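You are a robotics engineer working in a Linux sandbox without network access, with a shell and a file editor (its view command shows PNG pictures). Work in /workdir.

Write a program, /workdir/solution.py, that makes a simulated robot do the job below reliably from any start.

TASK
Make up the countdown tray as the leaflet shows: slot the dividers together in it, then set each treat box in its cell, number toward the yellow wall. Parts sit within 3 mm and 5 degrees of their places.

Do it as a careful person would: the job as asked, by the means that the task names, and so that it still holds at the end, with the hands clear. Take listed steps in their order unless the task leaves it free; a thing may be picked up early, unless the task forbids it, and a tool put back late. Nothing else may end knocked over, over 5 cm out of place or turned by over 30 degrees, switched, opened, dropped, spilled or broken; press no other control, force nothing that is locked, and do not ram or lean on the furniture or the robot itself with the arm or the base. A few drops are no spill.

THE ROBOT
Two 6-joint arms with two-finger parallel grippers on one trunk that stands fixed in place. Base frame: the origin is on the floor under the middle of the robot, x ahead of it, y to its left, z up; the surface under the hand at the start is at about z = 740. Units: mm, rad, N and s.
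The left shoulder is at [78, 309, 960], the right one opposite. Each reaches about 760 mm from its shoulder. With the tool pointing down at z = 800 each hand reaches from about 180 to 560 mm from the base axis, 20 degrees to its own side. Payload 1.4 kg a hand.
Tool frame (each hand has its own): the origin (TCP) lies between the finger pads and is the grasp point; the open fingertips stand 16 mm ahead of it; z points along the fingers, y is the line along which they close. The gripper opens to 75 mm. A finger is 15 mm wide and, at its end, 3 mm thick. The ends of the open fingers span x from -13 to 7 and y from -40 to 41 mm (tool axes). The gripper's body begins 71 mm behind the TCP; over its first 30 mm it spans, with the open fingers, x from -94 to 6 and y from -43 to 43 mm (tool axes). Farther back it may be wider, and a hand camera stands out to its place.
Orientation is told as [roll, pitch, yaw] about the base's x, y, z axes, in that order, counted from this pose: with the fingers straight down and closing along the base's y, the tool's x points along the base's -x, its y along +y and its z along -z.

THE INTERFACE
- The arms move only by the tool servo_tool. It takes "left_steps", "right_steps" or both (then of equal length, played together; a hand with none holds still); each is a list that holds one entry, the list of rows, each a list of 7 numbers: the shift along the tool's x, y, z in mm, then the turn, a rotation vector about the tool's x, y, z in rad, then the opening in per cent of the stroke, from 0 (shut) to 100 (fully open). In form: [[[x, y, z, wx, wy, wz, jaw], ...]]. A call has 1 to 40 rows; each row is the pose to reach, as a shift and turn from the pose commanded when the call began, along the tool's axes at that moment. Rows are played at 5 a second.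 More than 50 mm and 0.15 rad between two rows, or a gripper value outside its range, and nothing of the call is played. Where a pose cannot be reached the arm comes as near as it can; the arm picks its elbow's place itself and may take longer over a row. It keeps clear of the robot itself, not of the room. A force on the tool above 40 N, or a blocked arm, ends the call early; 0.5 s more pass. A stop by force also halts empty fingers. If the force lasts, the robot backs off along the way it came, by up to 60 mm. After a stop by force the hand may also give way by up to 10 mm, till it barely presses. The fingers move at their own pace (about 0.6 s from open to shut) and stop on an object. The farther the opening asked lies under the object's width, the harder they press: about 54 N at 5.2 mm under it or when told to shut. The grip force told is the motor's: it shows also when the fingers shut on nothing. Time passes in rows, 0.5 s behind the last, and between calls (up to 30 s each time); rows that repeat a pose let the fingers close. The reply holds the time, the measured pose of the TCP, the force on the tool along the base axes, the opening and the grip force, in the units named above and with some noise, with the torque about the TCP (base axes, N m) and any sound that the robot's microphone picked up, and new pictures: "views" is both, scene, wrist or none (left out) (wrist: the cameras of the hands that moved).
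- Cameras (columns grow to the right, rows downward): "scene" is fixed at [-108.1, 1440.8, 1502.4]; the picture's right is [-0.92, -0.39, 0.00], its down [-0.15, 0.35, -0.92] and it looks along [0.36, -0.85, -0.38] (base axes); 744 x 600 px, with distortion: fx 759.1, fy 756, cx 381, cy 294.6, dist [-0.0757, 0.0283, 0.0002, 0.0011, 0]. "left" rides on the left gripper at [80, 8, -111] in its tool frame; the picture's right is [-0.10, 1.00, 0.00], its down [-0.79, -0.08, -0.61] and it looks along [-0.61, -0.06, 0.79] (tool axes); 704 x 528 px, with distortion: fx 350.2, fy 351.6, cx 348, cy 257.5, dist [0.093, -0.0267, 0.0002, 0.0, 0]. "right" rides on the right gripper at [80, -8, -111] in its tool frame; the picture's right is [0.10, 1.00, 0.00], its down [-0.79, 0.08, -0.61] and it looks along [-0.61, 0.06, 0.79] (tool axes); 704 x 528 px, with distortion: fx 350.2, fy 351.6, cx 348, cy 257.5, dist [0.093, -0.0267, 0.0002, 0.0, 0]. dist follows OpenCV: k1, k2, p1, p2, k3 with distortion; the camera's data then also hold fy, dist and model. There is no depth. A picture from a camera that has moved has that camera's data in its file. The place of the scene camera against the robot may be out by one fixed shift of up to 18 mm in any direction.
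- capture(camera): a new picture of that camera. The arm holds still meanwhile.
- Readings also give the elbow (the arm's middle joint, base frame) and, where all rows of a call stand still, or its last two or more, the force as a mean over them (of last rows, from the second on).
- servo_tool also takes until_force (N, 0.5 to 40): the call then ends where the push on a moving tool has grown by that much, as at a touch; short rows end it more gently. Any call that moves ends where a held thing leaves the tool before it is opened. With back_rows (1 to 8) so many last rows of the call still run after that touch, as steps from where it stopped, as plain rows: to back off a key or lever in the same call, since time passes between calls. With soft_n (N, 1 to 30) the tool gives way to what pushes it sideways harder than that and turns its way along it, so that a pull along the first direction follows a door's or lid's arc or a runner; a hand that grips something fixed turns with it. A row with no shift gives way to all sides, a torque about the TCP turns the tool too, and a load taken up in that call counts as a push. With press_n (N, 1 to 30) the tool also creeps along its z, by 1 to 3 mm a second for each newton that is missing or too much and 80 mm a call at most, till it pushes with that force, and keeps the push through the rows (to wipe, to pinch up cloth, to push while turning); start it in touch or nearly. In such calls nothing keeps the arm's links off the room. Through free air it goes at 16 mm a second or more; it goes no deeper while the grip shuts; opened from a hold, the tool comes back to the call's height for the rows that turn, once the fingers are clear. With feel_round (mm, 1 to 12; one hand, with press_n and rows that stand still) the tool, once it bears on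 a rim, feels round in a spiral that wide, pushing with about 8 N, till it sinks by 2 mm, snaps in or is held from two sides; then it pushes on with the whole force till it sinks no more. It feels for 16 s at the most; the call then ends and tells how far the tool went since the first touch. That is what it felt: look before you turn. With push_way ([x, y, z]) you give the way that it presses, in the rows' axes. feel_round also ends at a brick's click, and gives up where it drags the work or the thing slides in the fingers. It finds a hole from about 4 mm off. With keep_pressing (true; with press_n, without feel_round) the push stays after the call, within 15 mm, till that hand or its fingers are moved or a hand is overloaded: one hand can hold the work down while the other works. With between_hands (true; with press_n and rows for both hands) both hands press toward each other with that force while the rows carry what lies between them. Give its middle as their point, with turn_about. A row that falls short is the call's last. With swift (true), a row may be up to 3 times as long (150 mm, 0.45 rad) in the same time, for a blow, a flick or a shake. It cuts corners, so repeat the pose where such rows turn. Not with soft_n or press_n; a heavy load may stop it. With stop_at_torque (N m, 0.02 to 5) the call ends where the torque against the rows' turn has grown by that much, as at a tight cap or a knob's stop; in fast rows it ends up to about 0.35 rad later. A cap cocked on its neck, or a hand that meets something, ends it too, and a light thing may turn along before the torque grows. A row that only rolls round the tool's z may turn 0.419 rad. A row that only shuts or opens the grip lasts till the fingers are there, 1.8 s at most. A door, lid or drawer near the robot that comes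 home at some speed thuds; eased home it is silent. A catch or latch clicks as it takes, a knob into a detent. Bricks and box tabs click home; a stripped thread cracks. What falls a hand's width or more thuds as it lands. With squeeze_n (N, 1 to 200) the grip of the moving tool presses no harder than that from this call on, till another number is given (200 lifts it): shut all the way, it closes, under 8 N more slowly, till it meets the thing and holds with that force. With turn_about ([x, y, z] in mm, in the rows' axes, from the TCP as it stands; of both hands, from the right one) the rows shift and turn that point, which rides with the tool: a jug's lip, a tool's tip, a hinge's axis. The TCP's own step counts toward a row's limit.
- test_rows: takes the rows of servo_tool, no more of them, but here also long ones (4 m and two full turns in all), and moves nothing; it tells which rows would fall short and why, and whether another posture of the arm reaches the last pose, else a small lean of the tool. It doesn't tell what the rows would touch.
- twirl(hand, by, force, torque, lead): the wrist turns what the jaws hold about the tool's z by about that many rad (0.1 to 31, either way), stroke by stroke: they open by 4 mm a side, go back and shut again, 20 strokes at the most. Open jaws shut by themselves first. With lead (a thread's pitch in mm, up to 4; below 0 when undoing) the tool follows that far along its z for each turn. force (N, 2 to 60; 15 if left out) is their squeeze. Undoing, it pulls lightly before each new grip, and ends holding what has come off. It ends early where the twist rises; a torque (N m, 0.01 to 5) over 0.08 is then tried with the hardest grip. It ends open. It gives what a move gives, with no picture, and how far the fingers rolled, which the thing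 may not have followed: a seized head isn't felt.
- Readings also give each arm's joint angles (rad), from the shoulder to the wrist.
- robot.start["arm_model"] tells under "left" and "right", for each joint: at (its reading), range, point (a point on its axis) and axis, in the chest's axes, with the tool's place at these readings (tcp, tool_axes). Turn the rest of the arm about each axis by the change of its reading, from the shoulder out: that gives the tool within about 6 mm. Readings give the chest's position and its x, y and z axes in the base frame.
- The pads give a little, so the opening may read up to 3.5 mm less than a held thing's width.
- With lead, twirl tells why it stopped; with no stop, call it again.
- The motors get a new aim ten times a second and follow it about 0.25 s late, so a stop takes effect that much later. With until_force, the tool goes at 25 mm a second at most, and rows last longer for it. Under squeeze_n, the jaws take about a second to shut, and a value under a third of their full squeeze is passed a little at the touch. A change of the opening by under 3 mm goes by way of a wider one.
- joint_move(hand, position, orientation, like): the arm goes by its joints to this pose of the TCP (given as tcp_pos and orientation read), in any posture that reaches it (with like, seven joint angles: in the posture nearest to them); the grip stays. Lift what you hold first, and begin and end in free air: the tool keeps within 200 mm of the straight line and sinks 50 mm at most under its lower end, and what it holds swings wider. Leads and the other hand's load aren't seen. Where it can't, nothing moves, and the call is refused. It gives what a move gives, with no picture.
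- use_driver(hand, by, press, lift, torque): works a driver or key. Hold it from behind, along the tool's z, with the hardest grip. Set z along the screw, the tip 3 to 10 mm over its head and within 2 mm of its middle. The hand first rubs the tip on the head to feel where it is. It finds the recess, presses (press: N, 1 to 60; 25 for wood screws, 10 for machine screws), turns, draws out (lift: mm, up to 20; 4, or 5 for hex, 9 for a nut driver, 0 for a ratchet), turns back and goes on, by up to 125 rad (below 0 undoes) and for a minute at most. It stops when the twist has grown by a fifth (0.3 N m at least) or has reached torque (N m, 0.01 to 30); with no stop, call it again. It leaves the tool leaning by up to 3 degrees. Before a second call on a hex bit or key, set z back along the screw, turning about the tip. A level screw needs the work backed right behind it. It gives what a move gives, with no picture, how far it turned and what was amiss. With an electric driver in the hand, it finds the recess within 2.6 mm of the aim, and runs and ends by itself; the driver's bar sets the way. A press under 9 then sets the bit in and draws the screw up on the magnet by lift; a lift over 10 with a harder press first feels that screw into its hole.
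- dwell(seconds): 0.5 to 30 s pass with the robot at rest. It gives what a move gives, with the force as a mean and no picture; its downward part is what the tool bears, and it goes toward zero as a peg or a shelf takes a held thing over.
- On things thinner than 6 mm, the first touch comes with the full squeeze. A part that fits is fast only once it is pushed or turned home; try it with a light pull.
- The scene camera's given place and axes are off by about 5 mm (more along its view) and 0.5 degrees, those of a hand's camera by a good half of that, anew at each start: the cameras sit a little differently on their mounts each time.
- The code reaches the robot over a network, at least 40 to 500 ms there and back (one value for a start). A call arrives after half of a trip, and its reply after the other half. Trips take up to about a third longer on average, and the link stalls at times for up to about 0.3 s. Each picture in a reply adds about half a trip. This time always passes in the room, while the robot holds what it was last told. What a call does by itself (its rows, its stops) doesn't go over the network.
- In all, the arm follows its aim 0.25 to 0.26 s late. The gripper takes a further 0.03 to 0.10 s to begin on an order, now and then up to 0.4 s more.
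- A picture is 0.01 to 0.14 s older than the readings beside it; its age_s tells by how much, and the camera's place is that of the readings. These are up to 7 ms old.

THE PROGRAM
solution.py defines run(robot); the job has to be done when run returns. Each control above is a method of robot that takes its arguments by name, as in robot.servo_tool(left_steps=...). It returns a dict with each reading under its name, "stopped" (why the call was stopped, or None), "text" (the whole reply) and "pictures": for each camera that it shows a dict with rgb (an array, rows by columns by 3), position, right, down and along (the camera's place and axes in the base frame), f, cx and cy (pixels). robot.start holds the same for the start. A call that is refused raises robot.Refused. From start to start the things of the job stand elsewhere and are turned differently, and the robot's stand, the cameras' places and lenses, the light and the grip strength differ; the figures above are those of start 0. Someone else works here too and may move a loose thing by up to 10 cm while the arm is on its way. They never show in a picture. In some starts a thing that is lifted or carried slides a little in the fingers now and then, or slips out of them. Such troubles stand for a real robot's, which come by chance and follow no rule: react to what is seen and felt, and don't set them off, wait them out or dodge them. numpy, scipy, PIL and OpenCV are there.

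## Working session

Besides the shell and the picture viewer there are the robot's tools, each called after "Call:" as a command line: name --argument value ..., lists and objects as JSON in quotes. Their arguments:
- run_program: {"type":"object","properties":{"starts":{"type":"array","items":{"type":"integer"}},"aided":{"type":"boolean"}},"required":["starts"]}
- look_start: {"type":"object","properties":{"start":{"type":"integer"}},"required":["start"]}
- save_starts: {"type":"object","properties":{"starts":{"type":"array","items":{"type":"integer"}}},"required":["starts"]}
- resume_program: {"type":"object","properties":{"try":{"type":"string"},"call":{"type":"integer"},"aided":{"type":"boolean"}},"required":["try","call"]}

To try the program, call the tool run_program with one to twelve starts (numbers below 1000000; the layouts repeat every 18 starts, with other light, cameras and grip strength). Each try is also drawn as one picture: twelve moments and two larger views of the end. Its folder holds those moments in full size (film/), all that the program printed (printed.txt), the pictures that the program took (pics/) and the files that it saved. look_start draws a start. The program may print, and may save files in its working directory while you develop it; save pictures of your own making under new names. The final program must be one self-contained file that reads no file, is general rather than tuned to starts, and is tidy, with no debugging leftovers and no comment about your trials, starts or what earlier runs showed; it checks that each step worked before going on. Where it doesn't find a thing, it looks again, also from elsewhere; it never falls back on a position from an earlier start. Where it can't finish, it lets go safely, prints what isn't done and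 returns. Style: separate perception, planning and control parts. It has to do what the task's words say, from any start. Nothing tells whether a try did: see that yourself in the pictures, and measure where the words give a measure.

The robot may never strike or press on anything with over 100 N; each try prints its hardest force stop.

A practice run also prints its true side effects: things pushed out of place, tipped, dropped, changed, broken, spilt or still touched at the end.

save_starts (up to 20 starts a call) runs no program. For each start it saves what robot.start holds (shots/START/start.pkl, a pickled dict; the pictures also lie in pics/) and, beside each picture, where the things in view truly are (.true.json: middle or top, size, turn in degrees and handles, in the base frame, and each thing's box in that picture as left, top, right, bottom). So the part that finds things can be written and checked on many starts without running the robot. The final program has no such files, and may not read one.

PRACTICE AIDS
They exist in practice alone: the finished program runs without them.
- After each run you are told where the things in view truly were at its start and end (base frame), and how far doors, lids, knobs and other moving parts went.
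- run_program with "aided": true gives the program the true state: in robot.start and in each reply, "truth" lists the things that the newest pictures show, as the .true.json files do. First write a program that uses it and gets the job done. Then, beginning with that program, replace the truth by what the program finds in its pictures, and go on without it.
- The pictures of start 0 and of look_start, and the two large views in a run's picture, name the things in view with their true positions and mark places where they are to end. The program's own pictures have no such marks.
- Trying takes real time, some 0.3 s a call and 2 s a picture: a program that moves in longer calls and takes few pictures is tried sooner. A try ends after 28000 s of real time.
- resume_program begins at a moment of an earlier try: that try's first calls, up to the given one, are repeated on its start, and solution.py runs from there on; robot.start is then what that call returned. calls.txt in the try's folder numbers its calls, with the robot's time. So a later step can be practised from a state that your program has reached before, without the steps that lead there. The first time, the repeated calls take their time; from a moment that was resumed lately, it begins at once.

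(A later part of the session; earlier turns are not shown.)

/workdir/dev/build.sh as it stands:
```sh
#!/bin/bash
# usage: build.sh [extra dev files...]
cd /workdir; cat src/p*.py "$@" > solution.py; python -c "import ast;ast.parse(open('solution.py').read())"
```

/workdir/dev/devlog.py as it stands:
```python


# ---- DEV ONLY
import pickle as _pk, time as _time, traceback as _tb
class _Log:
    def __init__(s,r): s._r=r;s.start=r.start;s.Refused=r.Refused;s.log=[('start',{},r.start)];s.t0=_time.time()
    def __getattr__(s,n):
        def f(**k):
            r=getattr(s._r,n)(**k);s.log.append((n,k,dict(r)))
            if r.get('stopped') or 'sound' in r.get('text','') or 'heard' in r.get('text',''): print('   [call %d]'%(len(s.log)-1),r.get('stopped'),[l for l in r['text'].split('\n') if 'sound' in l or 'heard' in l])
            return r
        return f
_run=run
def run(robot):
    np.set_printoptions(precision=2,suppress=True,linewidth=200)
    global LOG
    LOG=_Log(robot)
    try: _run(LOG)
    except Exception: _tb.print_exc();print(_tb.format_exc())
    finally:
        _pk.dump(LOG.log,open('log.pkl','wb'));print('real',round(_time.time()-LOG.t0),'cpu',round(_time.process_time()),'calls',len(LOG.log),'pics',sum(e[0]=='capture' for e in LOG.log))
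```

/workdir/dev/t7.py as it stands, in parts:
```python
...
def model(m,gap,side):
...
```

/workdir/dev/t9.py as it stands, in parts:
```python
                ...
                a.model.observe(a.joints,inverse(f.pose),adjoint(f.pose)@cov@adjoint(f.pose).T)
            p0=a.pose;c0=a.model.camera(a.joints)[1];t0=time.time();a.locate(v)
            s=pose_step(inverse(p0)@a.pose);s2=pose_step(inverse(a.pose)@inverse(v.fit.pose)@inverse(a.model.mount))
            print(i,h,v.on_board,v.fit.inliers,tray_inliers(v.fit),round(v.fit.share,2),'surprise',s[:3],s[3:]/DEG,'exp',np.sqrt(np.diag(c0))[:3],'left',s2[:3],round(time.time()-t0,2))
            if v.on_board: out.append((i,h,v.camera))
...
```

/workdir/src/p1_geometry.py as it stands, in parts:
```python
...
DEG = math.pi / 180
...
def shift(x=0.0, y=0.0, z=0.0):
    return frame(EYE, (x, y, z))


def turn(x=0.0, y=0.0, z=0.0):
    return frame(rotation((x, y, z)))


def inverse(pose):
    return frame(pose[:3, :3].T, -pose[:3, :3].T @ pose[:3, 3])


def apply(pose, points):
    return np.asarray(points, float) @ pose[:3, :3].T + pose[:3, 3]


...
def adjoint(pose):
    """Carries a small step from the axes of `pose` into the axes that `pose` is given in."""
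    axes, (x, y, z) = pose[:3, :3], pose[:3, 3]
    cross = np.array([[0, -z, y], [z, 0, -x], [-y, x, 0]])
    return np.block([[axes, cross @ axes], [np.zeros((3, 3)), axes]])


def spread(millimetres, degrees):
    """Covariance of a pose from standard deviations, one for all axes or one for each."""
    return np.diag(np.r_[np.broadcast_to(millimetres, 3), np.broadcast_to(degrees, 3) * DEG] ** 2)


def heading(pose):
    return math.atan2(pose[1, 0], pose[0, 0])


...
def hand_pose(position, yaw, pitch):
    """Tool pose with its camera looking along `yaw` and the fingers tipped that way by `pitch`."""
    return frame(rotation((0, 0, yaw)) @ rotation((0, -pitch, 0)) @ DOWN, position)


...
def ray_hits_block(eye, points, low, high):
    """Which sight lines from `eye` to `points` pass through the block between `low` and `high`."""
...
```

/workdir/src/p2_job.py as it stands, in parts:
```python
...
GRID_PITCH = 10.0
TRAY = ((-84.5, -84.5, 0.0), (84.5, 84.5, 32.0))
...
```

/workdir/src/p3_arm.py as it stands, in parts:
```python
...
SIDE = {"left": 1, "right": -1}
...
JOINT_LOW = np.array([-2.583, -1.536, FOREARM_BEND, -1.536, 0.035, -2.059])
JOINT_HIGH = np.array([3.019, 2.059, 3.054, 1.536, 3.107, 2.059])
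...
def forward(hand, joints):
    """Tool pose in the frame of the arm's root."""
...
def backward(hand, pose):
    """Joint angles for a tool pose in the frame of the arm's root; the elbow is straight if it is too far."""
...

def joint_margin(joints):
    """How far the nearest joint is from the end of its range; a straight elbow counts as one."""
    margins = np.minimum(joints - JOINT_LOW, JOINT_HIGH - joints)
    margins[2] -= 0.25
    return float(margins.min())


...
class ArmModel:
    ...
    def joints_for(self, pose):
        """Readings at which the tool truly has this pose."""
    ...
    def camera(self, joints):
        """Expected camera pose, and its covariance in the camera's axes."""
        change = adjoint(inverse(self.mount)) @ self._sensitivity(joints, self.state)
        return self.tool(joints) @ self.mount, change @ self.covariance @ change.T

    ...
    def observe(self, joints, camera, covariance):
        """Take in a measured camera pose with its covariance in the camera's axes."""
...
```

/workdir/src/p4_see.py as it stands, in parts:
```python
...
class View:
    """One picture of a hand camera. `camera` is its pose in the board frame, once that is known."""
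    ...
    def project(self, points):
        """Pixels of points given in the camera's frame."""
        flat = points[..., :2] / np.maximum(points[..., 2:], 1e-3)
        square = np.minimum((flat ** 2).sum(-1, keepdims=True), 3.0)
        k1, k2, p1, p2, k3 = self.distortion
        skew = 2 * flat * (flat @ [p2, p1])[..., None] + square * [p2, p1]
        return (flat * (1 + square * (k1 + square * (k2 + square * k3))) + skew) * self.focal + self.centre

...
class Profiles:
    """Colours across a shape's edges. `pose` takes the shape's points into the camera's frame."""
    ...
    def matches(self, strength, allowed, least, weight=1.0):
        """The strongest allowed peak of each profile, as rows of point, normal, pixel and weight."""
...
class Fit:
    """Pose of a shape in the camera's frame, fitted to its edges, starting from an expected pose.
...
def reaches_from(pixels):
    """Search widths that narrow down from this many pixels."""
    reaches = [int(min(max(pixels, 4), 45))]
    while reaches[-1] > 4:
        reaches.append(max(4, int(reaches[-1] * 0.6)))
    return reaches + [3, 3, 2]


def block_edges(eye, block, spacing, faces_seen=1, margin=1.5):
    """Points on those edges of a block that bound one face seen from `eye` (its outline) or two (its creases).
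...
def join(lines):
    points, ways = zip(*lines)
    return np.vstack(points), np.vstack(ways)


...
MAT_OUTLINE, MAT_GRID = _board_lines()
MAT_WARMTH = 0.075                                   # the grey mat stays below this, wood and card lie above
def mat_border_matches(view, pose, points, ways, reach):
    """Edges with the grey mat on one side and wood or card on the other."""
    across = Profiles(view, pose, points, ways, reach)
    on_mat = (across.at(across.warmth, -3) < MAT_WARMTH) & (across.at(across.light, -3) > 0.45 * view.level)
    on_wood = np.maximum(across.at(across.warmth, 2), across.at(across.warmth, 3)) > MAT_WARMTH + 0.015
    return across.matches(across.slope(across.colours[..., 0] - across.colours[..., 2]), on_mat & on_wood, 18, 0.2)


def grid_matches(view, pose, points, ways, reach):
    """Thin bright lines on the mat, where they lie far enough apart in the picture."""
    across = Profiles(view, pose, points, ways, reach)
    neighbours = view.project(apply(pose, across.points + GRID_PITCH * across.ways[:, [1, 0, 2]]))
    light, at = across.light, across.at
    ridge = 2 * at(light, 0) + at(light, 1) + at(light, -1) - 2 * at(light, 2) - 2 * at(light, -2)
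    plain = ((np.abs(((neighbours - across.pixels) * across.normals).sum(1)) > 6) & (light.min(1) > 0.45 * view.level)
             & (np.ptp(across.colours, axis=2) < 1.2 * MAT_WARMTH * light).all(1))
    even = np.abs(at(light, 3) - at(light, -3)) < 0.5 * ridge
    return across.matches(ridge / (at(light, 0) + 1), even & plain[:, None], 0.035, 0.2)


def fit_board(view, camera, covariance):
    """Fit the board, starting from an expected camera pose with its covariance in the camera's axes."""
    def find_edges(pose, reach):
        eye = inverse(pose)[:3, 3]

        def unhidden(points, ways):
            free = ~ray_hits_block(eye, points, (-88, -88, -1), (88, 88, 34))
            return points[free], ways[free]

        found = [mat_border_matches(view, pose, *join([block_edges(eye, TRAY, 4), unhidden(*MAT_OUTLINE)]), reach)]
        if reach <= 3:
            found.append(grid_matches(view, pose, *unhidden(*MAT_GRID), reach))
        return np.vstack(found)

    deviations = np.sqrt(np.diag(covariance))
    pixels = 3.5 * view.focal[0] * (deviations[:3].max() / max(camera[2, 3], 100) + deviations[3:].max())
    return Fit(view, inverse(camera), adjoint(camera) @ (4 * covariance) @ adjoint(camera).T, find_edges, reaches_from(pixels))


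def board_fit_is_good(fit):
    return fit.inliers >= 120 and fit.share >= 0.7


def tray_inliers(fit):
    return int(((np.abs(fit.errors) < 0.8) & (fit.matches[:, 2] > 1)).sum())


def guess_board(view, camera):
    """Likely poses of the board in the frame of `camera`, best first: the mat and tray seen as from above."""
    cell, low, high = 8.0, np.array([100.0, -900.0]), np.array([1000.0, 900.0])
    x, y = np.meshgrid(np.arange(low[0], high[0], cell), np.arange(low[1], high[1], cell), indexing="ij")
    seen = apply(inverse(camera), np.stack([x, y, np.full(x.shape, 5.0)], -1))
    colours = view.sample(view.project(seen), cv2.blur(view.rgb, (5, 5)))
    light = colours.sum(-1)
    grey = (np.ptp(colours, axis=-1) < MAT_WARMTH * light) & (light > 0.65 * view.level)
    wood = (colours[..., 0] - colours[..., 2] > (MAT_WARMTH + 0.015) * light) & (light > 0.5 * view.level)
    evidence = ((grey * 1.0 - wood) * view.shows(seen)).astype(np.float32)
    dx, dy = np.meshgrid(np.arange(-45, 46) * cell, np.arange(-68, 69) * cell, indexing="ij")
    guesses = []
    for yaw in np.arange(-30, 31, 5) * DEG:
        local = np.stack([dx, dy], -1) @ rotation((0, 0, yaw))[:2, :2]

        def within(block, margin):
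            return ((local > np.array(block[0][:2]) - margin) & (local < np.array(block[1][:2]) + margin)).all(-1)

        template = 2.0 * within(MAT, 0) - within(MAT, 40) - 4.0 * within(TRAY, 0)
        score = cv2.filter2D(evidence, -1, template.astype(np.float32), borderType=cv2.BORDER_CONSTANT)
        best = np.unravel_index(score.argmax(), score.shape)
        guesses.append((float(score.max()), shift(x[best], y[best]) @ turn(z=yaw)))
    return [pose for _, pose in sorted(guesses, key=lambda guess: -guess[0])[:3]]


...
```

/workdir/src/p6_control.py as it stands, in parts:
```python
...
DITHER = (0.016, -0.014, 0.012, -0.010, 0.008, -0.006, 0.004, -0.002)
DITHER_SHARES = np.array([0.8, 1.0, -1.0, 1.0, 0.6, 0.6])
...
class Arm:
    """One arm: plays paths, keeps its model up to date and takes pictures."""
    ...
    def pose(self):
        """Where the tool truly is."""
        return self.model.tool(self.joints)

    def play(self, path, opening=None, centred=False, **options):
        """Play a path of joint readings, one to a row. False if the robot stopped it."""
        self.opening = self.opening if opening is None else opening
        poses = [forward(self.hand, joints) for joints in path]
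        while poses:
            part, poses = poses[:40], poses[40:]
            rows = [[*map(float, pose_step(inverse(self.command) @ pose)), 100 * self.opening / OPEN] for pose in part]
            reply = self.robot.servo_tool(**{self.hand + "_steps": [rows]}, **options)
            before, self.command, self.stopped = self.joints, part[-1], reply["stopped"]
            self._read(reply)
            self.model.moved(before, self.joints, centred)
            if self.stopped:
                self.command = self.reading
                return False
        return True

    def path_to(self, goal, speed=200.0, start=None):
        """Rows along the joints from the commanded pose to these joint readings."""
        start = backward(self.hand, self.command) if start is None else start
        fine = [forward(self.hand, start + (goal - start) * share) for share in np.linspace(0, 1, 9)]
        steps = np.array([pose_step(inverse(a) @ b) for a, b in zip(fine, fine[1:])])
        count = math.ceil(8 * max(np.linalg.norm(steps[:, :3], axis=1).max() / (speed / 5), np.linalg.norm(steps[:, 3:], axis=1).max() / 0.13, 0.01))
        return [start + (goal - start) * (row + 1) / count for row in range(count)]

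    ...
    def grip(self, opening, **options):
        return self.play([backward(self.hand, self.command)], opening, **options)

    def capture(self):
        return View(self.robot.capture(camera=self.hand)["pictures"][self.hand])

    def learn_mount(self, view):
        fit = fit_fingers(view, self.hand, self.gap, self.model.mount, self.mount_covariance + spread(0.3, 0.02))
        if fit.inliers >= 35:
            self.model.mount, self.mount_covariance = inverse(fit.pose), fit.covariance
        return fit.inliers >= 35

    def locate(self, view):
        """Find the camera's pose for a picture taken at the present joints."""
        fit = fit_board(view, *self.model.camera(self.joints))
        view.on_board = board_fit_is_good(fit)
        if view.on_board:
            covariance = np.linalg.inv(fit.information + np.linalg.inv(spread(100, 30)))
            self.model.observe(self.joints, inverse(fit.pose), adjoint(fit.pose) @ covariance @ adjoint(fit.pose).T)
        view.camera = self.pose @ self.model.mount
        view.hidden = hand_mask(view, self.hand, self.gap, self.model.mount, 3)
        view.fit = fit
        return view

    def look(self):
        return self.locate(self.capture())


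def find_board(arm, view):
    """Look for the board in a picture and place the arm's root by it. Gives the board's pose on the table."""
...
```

View /workdir/pics/a.png

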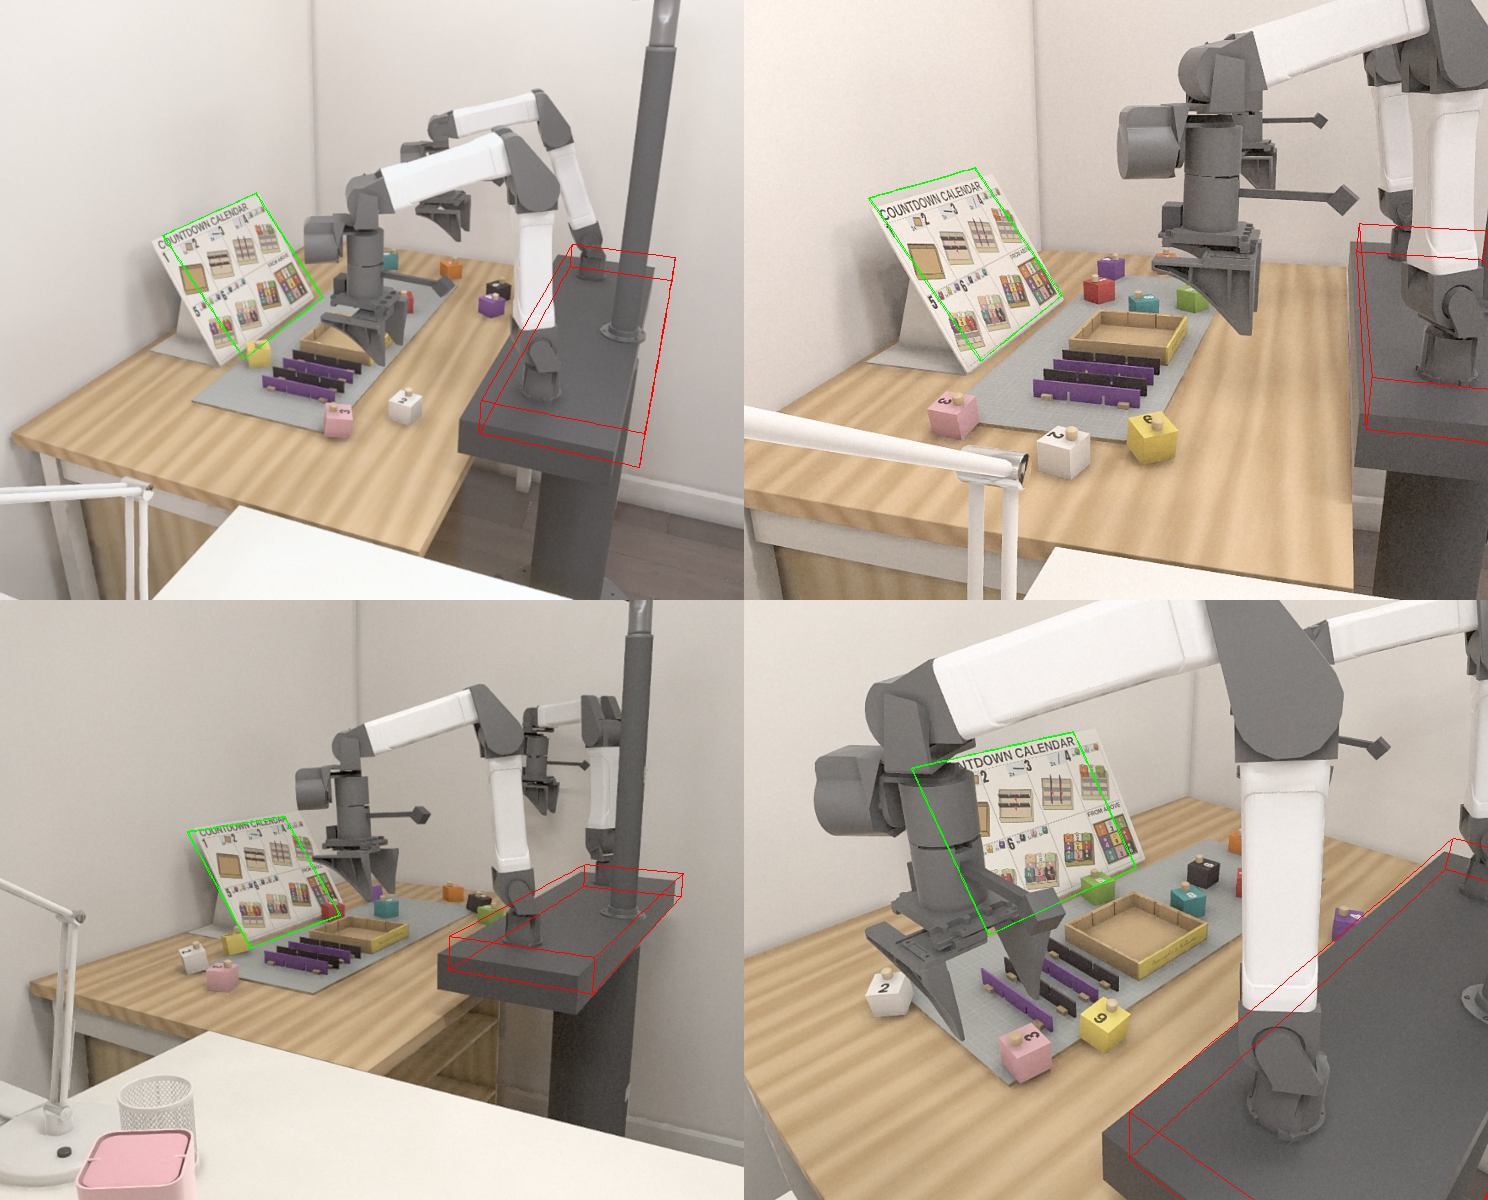

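```bash
cd /workdir; python - <<'E'
s=open('src/p4_see.py').read()
a=s.index('def grid_matches');b=s.index('def guess_board')
s=s[:a]+'''def grid_matches(view, pose, points, ways, reach):
    """Thin bright lines on the mat, where they lie far enough apart in the picture."""
    across = Profiles(view, pose, points, ways, reach)
    neighbours = view.project(apply(pose, across.points + GRID_PITCH * across.ways[:, [1, 0, 2]]))
    light, at = across.light, across.at
    ridge = 2 * at(light, 0) + at(light, 1) + at(light, -1) - 2 * at(light, 2) - 2 * at(light, -2)
    plain = ((np.abs(((neighbours - across.pixels) * across.normals).sum(1)) > max(6, 2.1 * reach))
             & (light.min(1) > 0.45 * view.level) & (np.ptp(across.colours, axis=2) < 1.2 * MAT_WARMTH * light).all(1))
    even = np.abs(at(light, 3) - at(light, -3)) < 0.5 * ridge
    return across.matches(ridge / (at(light, 0) + 1), even & plain[:, None], 0.035, 0.2)


def fit_board(view, camera, covariance, tray=None):
    """Fit the mat, starting from an expected camera pose with its covariance in the camera's axes.

    Where the tray's pose is not known yet, the tray stands at the origin and is fitted along.
    """
    to_tray = np.eye(4) if tray is None else inverse(tray)

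    def find_edges(pose, reach):
        eye = inverse(pose)[:3, 3]

        def unhidden(points, ways):
            free = ~ray_hits_block(apply(to_tray, eye), apply(to_tray, points), (-88, -88, -1), (88, 88, 34))
            return points[free], ways[free]

        borders = [unhidden(*MAT_OUTLINE)] + ([block_edges(eye, TRAY, 4)] if tray is None else [])
        found = [mat_border_matches(view, pose, *join(borders), reach)]
        if reach <= (3 if tray is None else 10):
            found.append(grid_matches(view, pose, *unhidden(*MAT_GRID), reach))
        return np.vstack(found)

    deviations = np.sqrt(np.diag(covariance))
    pixels = 3.5 * view.focal[0] * (deviations[:3].max() / max(camera[2, 3], 100) + deviations[3:].max())
    return Fit(view, inverse(camera), adjoint(camera) @ (4 * covariance) @ adjoint(camera).T, find_edges, reaches_from(pixels))


def board_fit_is_good(fit):
    return fit.inliers >= 100 and fit.share >= 0.7


def tray_inliers(fit):
    return int(((np.abs(fit.errors) < 0.8) & (fit.matches[:, 2] > 1)).sum())


def fit_tray(view, tray, covariance):
    def find_edges(pose, reach):
        return mat_border_matches(view, pose, *block_edges(inverse(pose)[:3, 3], TRAY, 3), reach)

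    return Fit(view, inverse(view.camera) @ tray, covariance, find_edges, reaches_from(20))


'''+s[b:]
open('src/p4_see.py','w').write(s)
s=open('src/p6_control.py').read()
s=s.replace('''        poses = [forward(self.hand, joints) for joints in path]''','''        poses = [forward(self.hand, within_range(joints)) for joints in path]''')
s=s.replace('''            if self.stopped:
                self.command = self.reading''','''            if "out of reach" in reply["text"] or np.linalg.norm((self.reading - self.command)[:3, 3]) > 40:
                self.stopped = self.stopped or "fell short"
            if self.stopped:
                self.command = self.reading''')
s=s.replace('''    def locate(self, view):''','''    def locate(self, view, tray=None):''').replace("fit_board(view, *self.model.camera(self.joints))","fit_board(view, *self.model.camera(self.joints), tray)")
s=s.replace('''    def look(self):
        return self.locate(self.capture())''','''    def look(self, tray):
        return self.locate(self.capture(), tray)''')
open('src/p6_control.py','w').write(s)
s=open('src/p3_arm.py').read()
s=s.replace('''def joint_margin(joints):''','''def within_range(joints):
    return np.clip(joints, JOINT_LOW + [0.01, 0.01, 0.12, 0.01, 0.01, 0.01], JOINT_HIGH - 0.01)


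def joint_margin(joints):''')
open('src/p3_arm.py','w').write(s)
E
sed -i 's/a.locate(v)$/a.locate(v,np.eye(4));tf=fit_tray(v,np.eye(4),spread((3,3,.2),(.05,.05,2)));tp=v.camera@tf.pose/; s/round(time.time()-t0,2))/round(time.time()-t0,2),"tray",tf.inliers,tp[:3,3],round(heading(tp)\/DEG,2))/' dev/t9.py; python dev/t9.py runs/004_start12 | sed 's/exp.*left//' | cut -c1-170
cat > dev/e2.py <<'E'
def settle(arm,pose,tries=3,tol=0.5,speed=200):
    goal=arm.model.joints_for(pose);bias=arm.bias
    for k in range(tries):
        path=arm.path_to(goal+bias,speed);path+=[path[-1]+s*DITHER_SHARES for s in DITHER]+[path[-1]]
        assert arm.play(path,None,True)
        e=arm.pose[:3,3]-pose[:3,3];print('   settle',e,(arm.joints-goal)*1000,bias*1000)
        bias=np.clip(bias+0.4*(goal-arm.joints),-.02,.02);arm.bias=bias
        if np.linalg.norm(e*[1,1,.3])<tol: break
def glide(arm,pose,step=3.,amp=0.012,**o):
    a=backward(arm.hand,arm.command);b=arm.model.joints_for(pose)+arm.bias
    n=max(1,int(np.linalg.norm(forward(arm.hand,b)[:3,3]-arm.command[:3,3])/step))
    path=[a+(b-a)*(i+1)/n+amp*(-1)**i*DITHER_SHARES for i in range(n)]
    path+=[b+s*(-1)**n*DITHER_SHARES for s in DITHER[2:]]+[b]
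    assert arm.play(path,None,True,**o);print('   glide',arm.pose[:3,3]-pose[:3,3],(arm.joints-b+arm.bias)*1000,LOG.log[-1][2][arm.hand+'_ft_force'])
TR=np.eye(4)
def see(arm,tag):
    global TR
    p0=arm.pose;v=arm.look(TR);f=fit_tray(v,TR,spread((1,1,.2),(.05,.05,.5)))
    if f.inliers>40: t=v.camera@f.pose;TR=shift(*t[:2,3])@turn(z=heading(t))
    print(len(LOG.log)-1,tag,v.on_board,v.fit.inliers,'tray',f.inliers,TR[:2,3],round(heading(TR)/DEG,2),'pose',arm.pose[:3,3],'surprise',arm.pose[:3,3]-p0[:3,3],'gap',arm.gap);return v
def jgo(a,q): assert a.play(a.path_to(np.array(q)))
FAR=lambda az:[az,0.3,1.25,1.33,math.pi/2,0]
NEAR=lambda az:[az,-0.15,1.75,1.48,math.pi/2,0]
def run(robot):
    arms={h:Arm(robot,h) for h in SIDE};Lf,Rt=arms['left'],arms['right']
    for h,a in arms.items(): a.learn_mount(View(robot.start['pictures'][h]));a.bias=np.zeros(6)
    for h in ('right','left'):
        a=arms[h];jgo(a,FAR(0.35))
        v=a.capture();a.learn_mount(v);b=find_board(a,v);print(h,b and (b[0][:2,3],b[1].inliers,tray_inliers(b[1])))
        a.board=b[0];a.model.root=inverse(b[0])@a.model.root;f=b[1]
        a.model.observe(a.joints,inverse(f.pose),adjoint(f.pose)@np.linalg.inv(f.information + np.linalg.inv(spread(100, 30)))@adjoint(f.pose).T)
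        jgo(a,FAR(-0.4));see(a,'survey');jgo(a,NEAR(0));see(a,'survey')
        if h=='right': jgo(a,NEAR(-0.7))
    a=Lf
    def go(*p,**k): assert a.go(*p,**k)
    a.grip(0)
    t=hand_pose((-100,20,30),-20*DEG,10*DEG)@shift();t[:2,3]=(-102,105);go(shift(z=70)@t);see(a,'pre');settle(a,t);see(a,'pre touch')
    for z in (18,10,2):
        glide(a,shift(z=z-30)@t,2);see(a,'touch %d'%z);print('   axes',a.pose[2,:3])
    go(shift(z=60)@t,speed=60)
    for y,pitch,place in ((125,0,shift(-26.5,0,4)@turn(z=-90*DEG)),(209,38,shift(26.5,0,4)@turn(z=-90*DEG)),(167,10,shift(0,-26.5,4)),(251,25,shift(0,26.5,4))):
        g=hand_pose((-10,0,32),0,pitch*DEG);pick=shift(y=y)@g
        go(shift(z=80)@pick,opening=25);see(a,'above')
        settle(a,shift(z=20)@pick,2)
        glide(a,pick);see(a,'at')
        a.grip(0);see(a,'shut')
        held=inverse(a.pose)@shift(y=y);held[1,3]=0;held=inverse(hand_pose(inverse(held)[:3,3],0,math.asin(a.pose[0,2])))
        glide(a,shift(z=20)@pick);see(a,'lifted')
        goal=lambda z:TR@shift(z=z)@place@inverse(held)
        go(shift(z=60)@pick,goal(60));see(a,'over')
        settle(a,goal(35));see(a,'hover');settle(a,goal(33))
        glide(a,goal(20),2);see(a,'in')
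        glide(a,goal(-4),2);see(a,'home')
        a.grip(15);go(goal(70),speed=60);see(a,'left')
    r=robot.joint_move(hand='left',position=[300,350,1000],orientation=[0,-0.1,0]);print(r['text'][:400])
    r=robot.servo_tool(left_steps=[[[0,0,0,0,0,0,100]]]);print(r['text'][:200])
E
dev/build.sh dev/e2.py dev/devlog.py
```

```text
True
True
board [479.46  39.55] -0.5024056854894675 735 42
3 left True 657 0 0.96 surprise [-0.01 -0.03  0.  ] [-0. -0. -0.]  [-0.01 -0.03 -0.  ] 0.1 tray 152 [ 0.92 -0.2  -0.08] 0.03
5 left True 730 0 0.93 surprise [ 0.68 -0.29 -1.1 ] [-0.09  0.17 -0.04]  [ 0.01 -0.   -0.02] 0.15 tray 204 [ 0.44 -0.11 -0.05] -0.0
7 left True 590 0 0.96 surprise [ 0.51 -0.47 -0.3 ] [-0.02  0.12  0.04]  [ 0.01 -0.03 -0.02] 0.16 tray 194 [ 0.13 -0.01  0.07] -0.02
9 left True 676 0 0.99 surprise [ 0.61 -0.02 -0.23] [ 0.03  0.01 -0.09]  [ 0.04  0.05 -0.02] 0.14 tray 214 [ 0.43 -0.07 -0.05] 0.01
11 left True 512 0 0.98 surprise [0.79 1.   0.33] [-0.02  0.05 -0.  ]  [0.01 0.06 0.05] 0.16 tray 173 [-0.06 -0.32  0.11] -0.07
13 left True 860 0 0.98 surprise [-0.44  1.1   0.56] [-0.13  0.03  0.08]  [0.03 0.08 0.09] 0.11 tray 151 [ 0.41  0.26 -0.01] -0.01
15 left True 1165 0 0.98 surprise [ 0.57  0.29 -0.26] [-0.01 -0.01 -0.04]  [ 0.05  0.01 -0.  ] 0.15 tray 211 [ 0.56  0.32 -0.02] 0.01
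17 left True 655 0 0.97 surprise [ 0.16 -0.07 -0.11] [-0.05 -0.06  0.06]  [ 0.03 -0.03 -0.  ] 0.12 tray 188 [1.03 0.13 0.  ] -0.01
19 left True 613 0 0.97 surprise [-0.3  -0.25 -0.28] [-0.02 -0.11  0.  ]  [ 0.04 -0.09 -0.04] 0.11 tray 167 [0.7  0.14 0.03] -0.04
21 left True 626 0 0.98 surprise [-0.24 -0.01  0.48] [ 0.02 -0.06 -0.06]  [ 0.03 -0.03  0.13] 0.1 tray 163 [ 0.63 -0.12 -0.07] -0.02
23 left True 719 0 0.99 surprise [ 2.28  0.94 -0.49] [-0.05  0.11 -0.34]  [-0.02  0.06 -0.08] 0.11 tray 204 [ 0.14 -0.14  0.06] 0.03
26 left True 494 0 0.96 surprise [ 0.11  0.2  -0.19] [-0.1  -0.03  0.06]  [-0.01 -0.05 -0.11] 0.11 tray 157 [ 1.72  0.53 -0.07] 0.07
28 left True 1230 0 0.98 surprise [-0.15  0.4   0.3 ] [ 0.    0.05 -0.03]  [-0.03  0.04  0.01] 0.13 tray 197 [ 0.44  0.21 -0.01] -0.02
30 left True 525 0 0.95 surprise [ 0.49 -0.7   0.29] [ 0.09  0.11 -0.01]  [-0.02  0.02 -0.05] 0.13 tray 183 [0.18 0.02 0.02] -0.02
32 left True 910 0 0.99 surprise [-0.   -0.07  0.42] [-0.02  0.11  0.08]  [-0.07 -0.    0.02] 0.15 tray 208 [ 0.48 -0.64 -0.02] 0.0
34 left True 614 0 0.98 surprise [-0.23 -0.31 -0.43] [ 0.09 -0.08 -0.02]  [ 0.    0.06 -0.07] 0.12 tray 179 [ 0.66 -0.05 -0.14] 0.04
36 left True 627 0 0.98 surprise [ 0.01 -0.19  0.44] [ 0.05  0.05 -0.02]  [-0.02 -0.02  0.06] 0.14 tray 197 [ 0.05 -0.52  0.05] -0.01
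38 left True 974 0 0.98 surprise [-0.04  0.04  0.26] [ 0.02 -0.   -0.01]  [0.02 0.02 0.05] 0.15 tray 222 [ 1.08 -0.13 -0.09] -0.01
48 left True 747 0 0.99 surprise [ 0.12 -0.25 -0.29] [ 0.04 -0.01  0.06]  [ 0.01  0.05 -0.02] 0.09 tray 122 [ 0.29  0.32 -0.02] -0.02
56 left True 734 0 0.98 surprise [-0.04  0.03 -0.19] [ 0.07 -0.03 -0.04]  [ 0.    0.05 -0.03] 0.09 tray 125 [ 0.3   0.38 -0.05] -0.03
64 left True 724 0 0.98 surprise [ 0.13  0.49 -0.16] [-0.05  0.01 -0.05]  [ 0.04 -0.05 -0.04] 0.09 tray 128 [ 0.31  0.39 -0.02] -0.03
72 left True 726 0 0.98 surprise [0.16 0.03 0.16] [-0.02  0.04  0.04]  [-0.02  0.03  0.01] 0.09 tray 125 [ 0.26  0.35 -0.01] -0.03
80 left True 733 0 0.99 surprise [ 0.28 -0.18  0.22] [0.01 0.04 0.01]  [0.01 0.01 0.02] 0.09 tray 119 [ 0.24  0.41 -0.  ] -0.06
88 left True 737 0 0.98 surprise [-0.16 -0.14  0.05] [ 0.02 -0.04 -0.01]  [ 0.03 -0.02  0.04] 0.1 tray 116 [0.17 0.45 0.03] -0.04
96 left True 756 0 0.99 surprise [ 0.12 -0.45 -0.03] [0.05 0.01 0.08]  [-0.01  0.1   0.01] 0.09 tray 123 [ 0.18  0.36 -0.03] -0.08
104 left True 762 0 0.99 surprise [-0.05  0.06 -0.24] [ 0.03 -0.01  0.07]  [-0.03  0.13 -0.03] 0.09 tray 117 [ 0.16  0.35 -0.02] -0.06
112 left True 762 0 0.98 surprise [ 0.09  0.02 -0.1 ] [-0.   -0.    0.03]  [ 0.02  0.03 -0.01] 0.1 tray 120 [ 0.24  0.34 -0.  ] -0.03
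120 left True 732 0 0.99 surprise [-0.15  0.1  -0.3 ] [ 0.03 -0.03 -0.01]  [-0.02  0.04 -0.05] 0.1 tray 127 [ 0.28  0.39 -0.05] -0.03
board [483.03  33.62] -2.1102485797494346 748 66
173 right True 655 0 0.98 surprise [-0.03 -0.03 -0.01] [-0.01 -0.    0.  ]  [-0.03 -0.03 -0.01] 0.09 tray 150 [ 0.54  0.59 -0.03] 0.03
175 right True 501 0 0.95 surprise [0.21 1.06 0.32] [ 0.67  0.17 -0.35]  [0.01 0.02 0.03] 0.13 tray 73 [0.77 0.68 0.  ] 0.11
177 right True 313 0 0.95 surprise [-0.15 -0.58  0.19] [ 0.05 -0.09  0.04]  [0.05 0.03 0.04] 0.1 tray 109 [ 0.49  0.52 -0.01] -0.08
179 right True 1070 0 0.98 surprise [-2.26  0.5  -0.16] [-0.   -0.23  0.14]  [-0.05  0.04 -0.03] 0.12 tray 132 [0.43 0.2  0.  ] 0.05
181 right True 1055 0 0.97 surprise [ 0.77 -0.8   0.59] [0.1  0.06 0.05]  [0.02 0.01 0.02] 0.1 tray 128 [0.29 0.11 0.07] 0.01
183 right True 305 0 0.97 surprise [-0.36 -0.43  0.22] [ 0.11 -0.04  0.01]  [-0.02  0.07  0.06] 0.09 tray 127 [0.49 0.41 0.  ] 0.08
185 right True 511 0 0.96 surprise [-0.56 -0.19  0.41] [-0.05  0.   -0.03]  [-0.05 -0.11  0.01] 0.1 tray 156 [ 0.64  0.72 -0.03] -0.07
187 right True 651 0 0.97 surprise [0.69 1.49 0.47] [-0.08  0.14 -0.1 ]  [-0.01  0.1   0.06] 0.11 tray 174 [ 1.08  0.7  -0.04] 0.04
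189 right True 686 0 0.97 surprise [-0.22 -0.16  0.1 ] [ 0.07 -0.01 -0.  ]  [-0.01  0.03  0.02] 0.11 tray 126 [ 1.02  0.66 -0.07] 0.05
191 right True 682 0 0.97 surprise [ 0.3  -0.01 -0.16] [ 0.03 -0.12 -0.02]  [0.09 0.04 0.  ] 0.14 tray 146 [0.59 0.31 0.04] -0.02
193 right True 373 0 0.95 surprise [-0.06 -0.27 -0.25] [ 0.02 -0.03  0.04]  [-0.01 -0.04 -0.07] 0.1 tray 129 [ 0.7   0.67 -0.06] 0.0
195 right True 781 0 0.97 surprise [-0.07 -0.33  0.34] [ 0.    0.04 -0.07]  [-0.03 -0.06  0.02] 0.12 tray 152 [0.34 0.77 0.03] 0.01
197 right True 388 0 0.96 surprise [-0.22 -0.19  0.36] [-0.03 -0.02  0.06]  [-0.06 -0.07  0.04] 0.1 tray 135 [0.06 0.53 0.1 ] 0.04
199 right True 582 0 0.94 surprise [ 1.27  0.25 -0.51] [ 0.04  0.02 -0.12]  [ 0.1   0.06 -0.05] 0.12 tray 167 [0.72 0.15 0.08] -0.01
201 right True 307 0 0.97 surprise [ 0.08 -0.12  0.  ] [-0.03  0.01  0.01]  [ 0.01 -0.11 -0.05] 0.1 tray 133 [ 0.9   1.02 -0.06] 0.02
203 right True 940 0 0.97 surprise [-0.03  0.12 -0.13] [-0.12  0.05  0.04]  [-0.05 -0.02 -0.07] 0.11 tray 162 [ 0.61  0.54 -0.07] 0.06
205 right True 507 0 0.94 surprise [ 0.11 -0.17 -0.04] [ 0.05 -0.02  0.05]  [0.06 0.09 0.01] 0.12 tray 122 [ 1.62  1.01 -0.06] -0.02
207 right True 596 0 0.96 surprise [0.44 2.46 0.04] [-0.14  0.02 -0.3 ]  [-0.01  0.03  0.  ] 0.1 tray 118 [ 0.73  0.57 -0.05] 0.01
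210 right True 602 0 0.96 surprise [0.09 0.33 0.03] [-0.05  0.02 -0.05]  [-0.01 -0.01 -0.01] 0.11 tray 143 [0.91 0.13 0.04] -0.01
212 right True 523 0 0.95 surprise [0.67 0.25 0.01] [ 0.02  0.01 -0.07]  [ 0.05 -0.02  0.01] 0.09 tray 127 [0.56 0.23 0.05] 0.01
214 right True 611 0 0.95 surprise [ 0.07 -0.42  0.25] [0.04 0.01 0.01]  [ 0.01 -0.01  0.03] 0.09 tray 76 [ 0.88  0.56 -0.08] 0.1
[ 7.56 -2.82 -4.32] [ 0.03 -0.93 -0.87  0.45 -0.85  2.17  1.36  0.32  0.55  0.25  0.35  0.43] [ 0.14 -0.22  0.1 ] [-0.   -0.03  0.01]
[-16.74   4.38  -1.64] [-0.18 -1.26 -2.45  0.51 -0.18 -1.44 -1.34 -2.04  0.54  0.1   0.31  0.63] [ 0.32  0.4  -0.55] [-0.18 -0.28 -0.06]
```

Call:
run_program --starts '[33]'

```text
start 33: the program ran to its end; ended at 272 s after 131 calls; force stops 1, the hardest at 40 N; side effects: none; picture: runs/006_start33/film.png
truly, at the start (base frame, mm): black divider middle [480.0, 220.0, 760.0], turned 0.0 degrees; purple divider middle [480.0, 262.0, 760.0], turned 0.0 degrees; black divider middle [480.0, 304.0, 760.0], turned 0.0 degrees; purple divider middle [480.0, 346.0, 760.0], turned 0.0 degrees; orange treat box middle [639.0, -297.0, 775.0], turned -173.0 degrees; white treat box middle [336.0, 155.0, 772.0], turned -14.0 degrees; green treat box middle [463.0, -195.0, 775.0], turned -47.0 degrees; purple treat box middle [373.0, -376.0, 772.0], turned -90.0 degrees; yellow treat box middle [507.0, 518.0, 769.0], turned 61.0 degrees; red treat box middle [585.0, -427.0, 769.0], turned 102.0 degrees; teal treat box middle [547.0, -127.0, 775.0], turned 66.0 degrees; pink treat box middle [641.0, 139.0, 775.0], turned 0.0 degrees; black treat box middle [437.0, -334.0, 775.0], turned -102.0 degrees; countdown project board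 middle [515.0, 45.0, 747.0], turned -90.0 degrees; countdown tray middle [480.0, 95.0, 762.0], turned -90.0 degrees
truly, at the end (base frame, mm): black divider middle [456.0, 93.0, 764.0], turned -90.0 degrees; purple divider middle [481.0, 66.0, 791.0], turned 0.0 degrees; black divider middle [499.0, 87.0, 766.0], turned -91.0 degrees; purple divider middle [491.0, 119.0, 782.0], turned 0.0 degrees; orange treat box middle [639.0, -297.0, 775.0], turned -173.0 degrees; white treat box middle [336.0, 155.0, 772.0], turned -14.0 degrees; green treat box middle [463.0, -195.0, 775.0], turned -47.0 degrees; purple treat box middle [373.0, -377.0, 772.0], turned -90.0 degrees; yellow treat box middle [507.0, 518.0, 769.0], turned 61.0 degrees; teal treat box middle [547.0, -127.0, 775.0], turned 66.0 degrees; pink treat box middle [641.0, 139.0, 775.0], turned 0.0 degrees; black treat box middle [437.0, -334.0, 775.0], turned -102.0 degrees; countdown tray middle [482.0, 93.0, 762.0], turned -90.0 degrees
  -1.11] [ 3.02  3.02 -0.42  1.31  2.66  6.39] [2.1, -0.4, -0.8]
109 at True 574 tray 30 [ 1.44 -1.28] -0.05 pose [-10.26 250.2   30.85] surprise [ 0.29  0.4  -0.04] gap 25.0
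111 shut True 619 tray 30 [ 1.44 -1.28] -0.05 pose [-10.04 250.83  30.87] surprise [-0.14  0.61  0.21] gap 2.0
   glide [-1.44 -0.41 -2.96] [ 0.05  8.8  -3.07  5.1   0.39  3.88] [-1.3, -1.9, -0.5]
113 lifted True 681 tray 51 [ 1.47 -1.25] -0.04 pose [-11.51 250.94  49.13] surprise [-0.07  0.35  0.09] gap 2.0
115 over True 652 tray 112 [ 1.64 -0.77] 0.04 pose [-10.93  24.86  91.91] surprise [-0.83 -1.48  0.12] gap 2.0
   settle [-0.9  -0.74 -3.4 ] [ 1.62 11.25 -6.4   5.68 -2.31  4.95] [ -1.15   4.55 -13.13  13.93  -6.03   2.01]
   settle [-1.99 -0.31 -2.69] [ 2.75  5.25  0.96  3.06 -0.05  3.93] [ -1.8    0.05 -10.57  11.66  -5.1    0.03]
   settle [ 0.69 -0.05 -0.94] [ -0.97   8.57 -12.43  11.28  -2.22   2.09] [ -2.9   -2.05 -10.95  10.43  -5.08  -1.54]
119 hover True 534 tray 107 [ 1.73 -0.85] 0.06 pose [-8.05 25.77 68.64] surprise [-0.33  0.1  -0.29] gap 2.0
   settle [-0.36 -0.8   0.2 ] [ 2.14 -0.1  -0.85  1.87  1.04  4.  ] [-2.51 -5.48 -5.98  5.92 -4.2  -2.38]
   settle [ 0.13  0.69 -1.08] [-1.38  1.17  3.2  -4.97 -0.97 -4.02] [-3.36 -5.44 -5.64  5.17 -4.61 -3.98]
   settle [-0.91  0.99 -1.68] [-2.67  3.24  0.59  2.68 -4.62 -0.4 ] [-2.81 -5.91 -6.92  7.16 -4.23 -2.37]
   glide [1.42 0.1  6.04] [  0.67 -12.34  -4.66  10.06   5.92  -0.24] [-1.4, -0.2, 4.1]
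124 in True 453 tray 88 [ 1.54 -0.79] 0.1 pose [-7.22 25.   61.19] surprise [-0.3  -0.74  0.28] gap 2.0
   glide [ 8.31 -1.19 23.55] [  6.75 -50.9   -8.83  15.64  27.6   -7.28] [-6.4, 2.2, 8.2]
126 home True 392 tray 70 [ 1.26 -1.29] 0.1 pose [-0.2  24.27 55.38] surprise [ 0.03 -0.23  0.96] gap 2.0
129 left True 676 tray 112 [ 2.41 -1.13] 0.04 pose [-11.61  26.88  95.68] surprise [-0.13  0.47 -0.7 ] gap 14.8
t: 269.8
left_tcp_pos: [301.9, 349.7, 1000.0]
left_orientation: [0.005, -0.1, -0.004]
left_ft_force: [-2.7, -2.9, -1.7]
left_wrist_torque: [0.03, -0.01, 0.07]
left_finger_gap: 14.8
left_finger_force: 0.0
left_joint angles: [-0.18, -0.021, 0.0, 1.754, 1.309, 1.559, -0.182]
left_elbow: [74.0, 303.1, 1224.0]
right_tcp_pos: [212.4, -425.4, 1030.6]
right_orientation: [-0.002, -0.057, -0.7]
right_ft_for
t: 271.3
left_tcp_pos: [300.8, 350.4, 999.9]
left_orientation: [0.005, -0.101, -0.002]
left_ft_force: [0.7, -0.1, -0.2]
left_mean force: [1.49, 0.09, 0.98]
left_wrist_torque: [-0.04, 0.02, 0.0]
left_f
real 486 cpu 6 calls 132 pics 47
```

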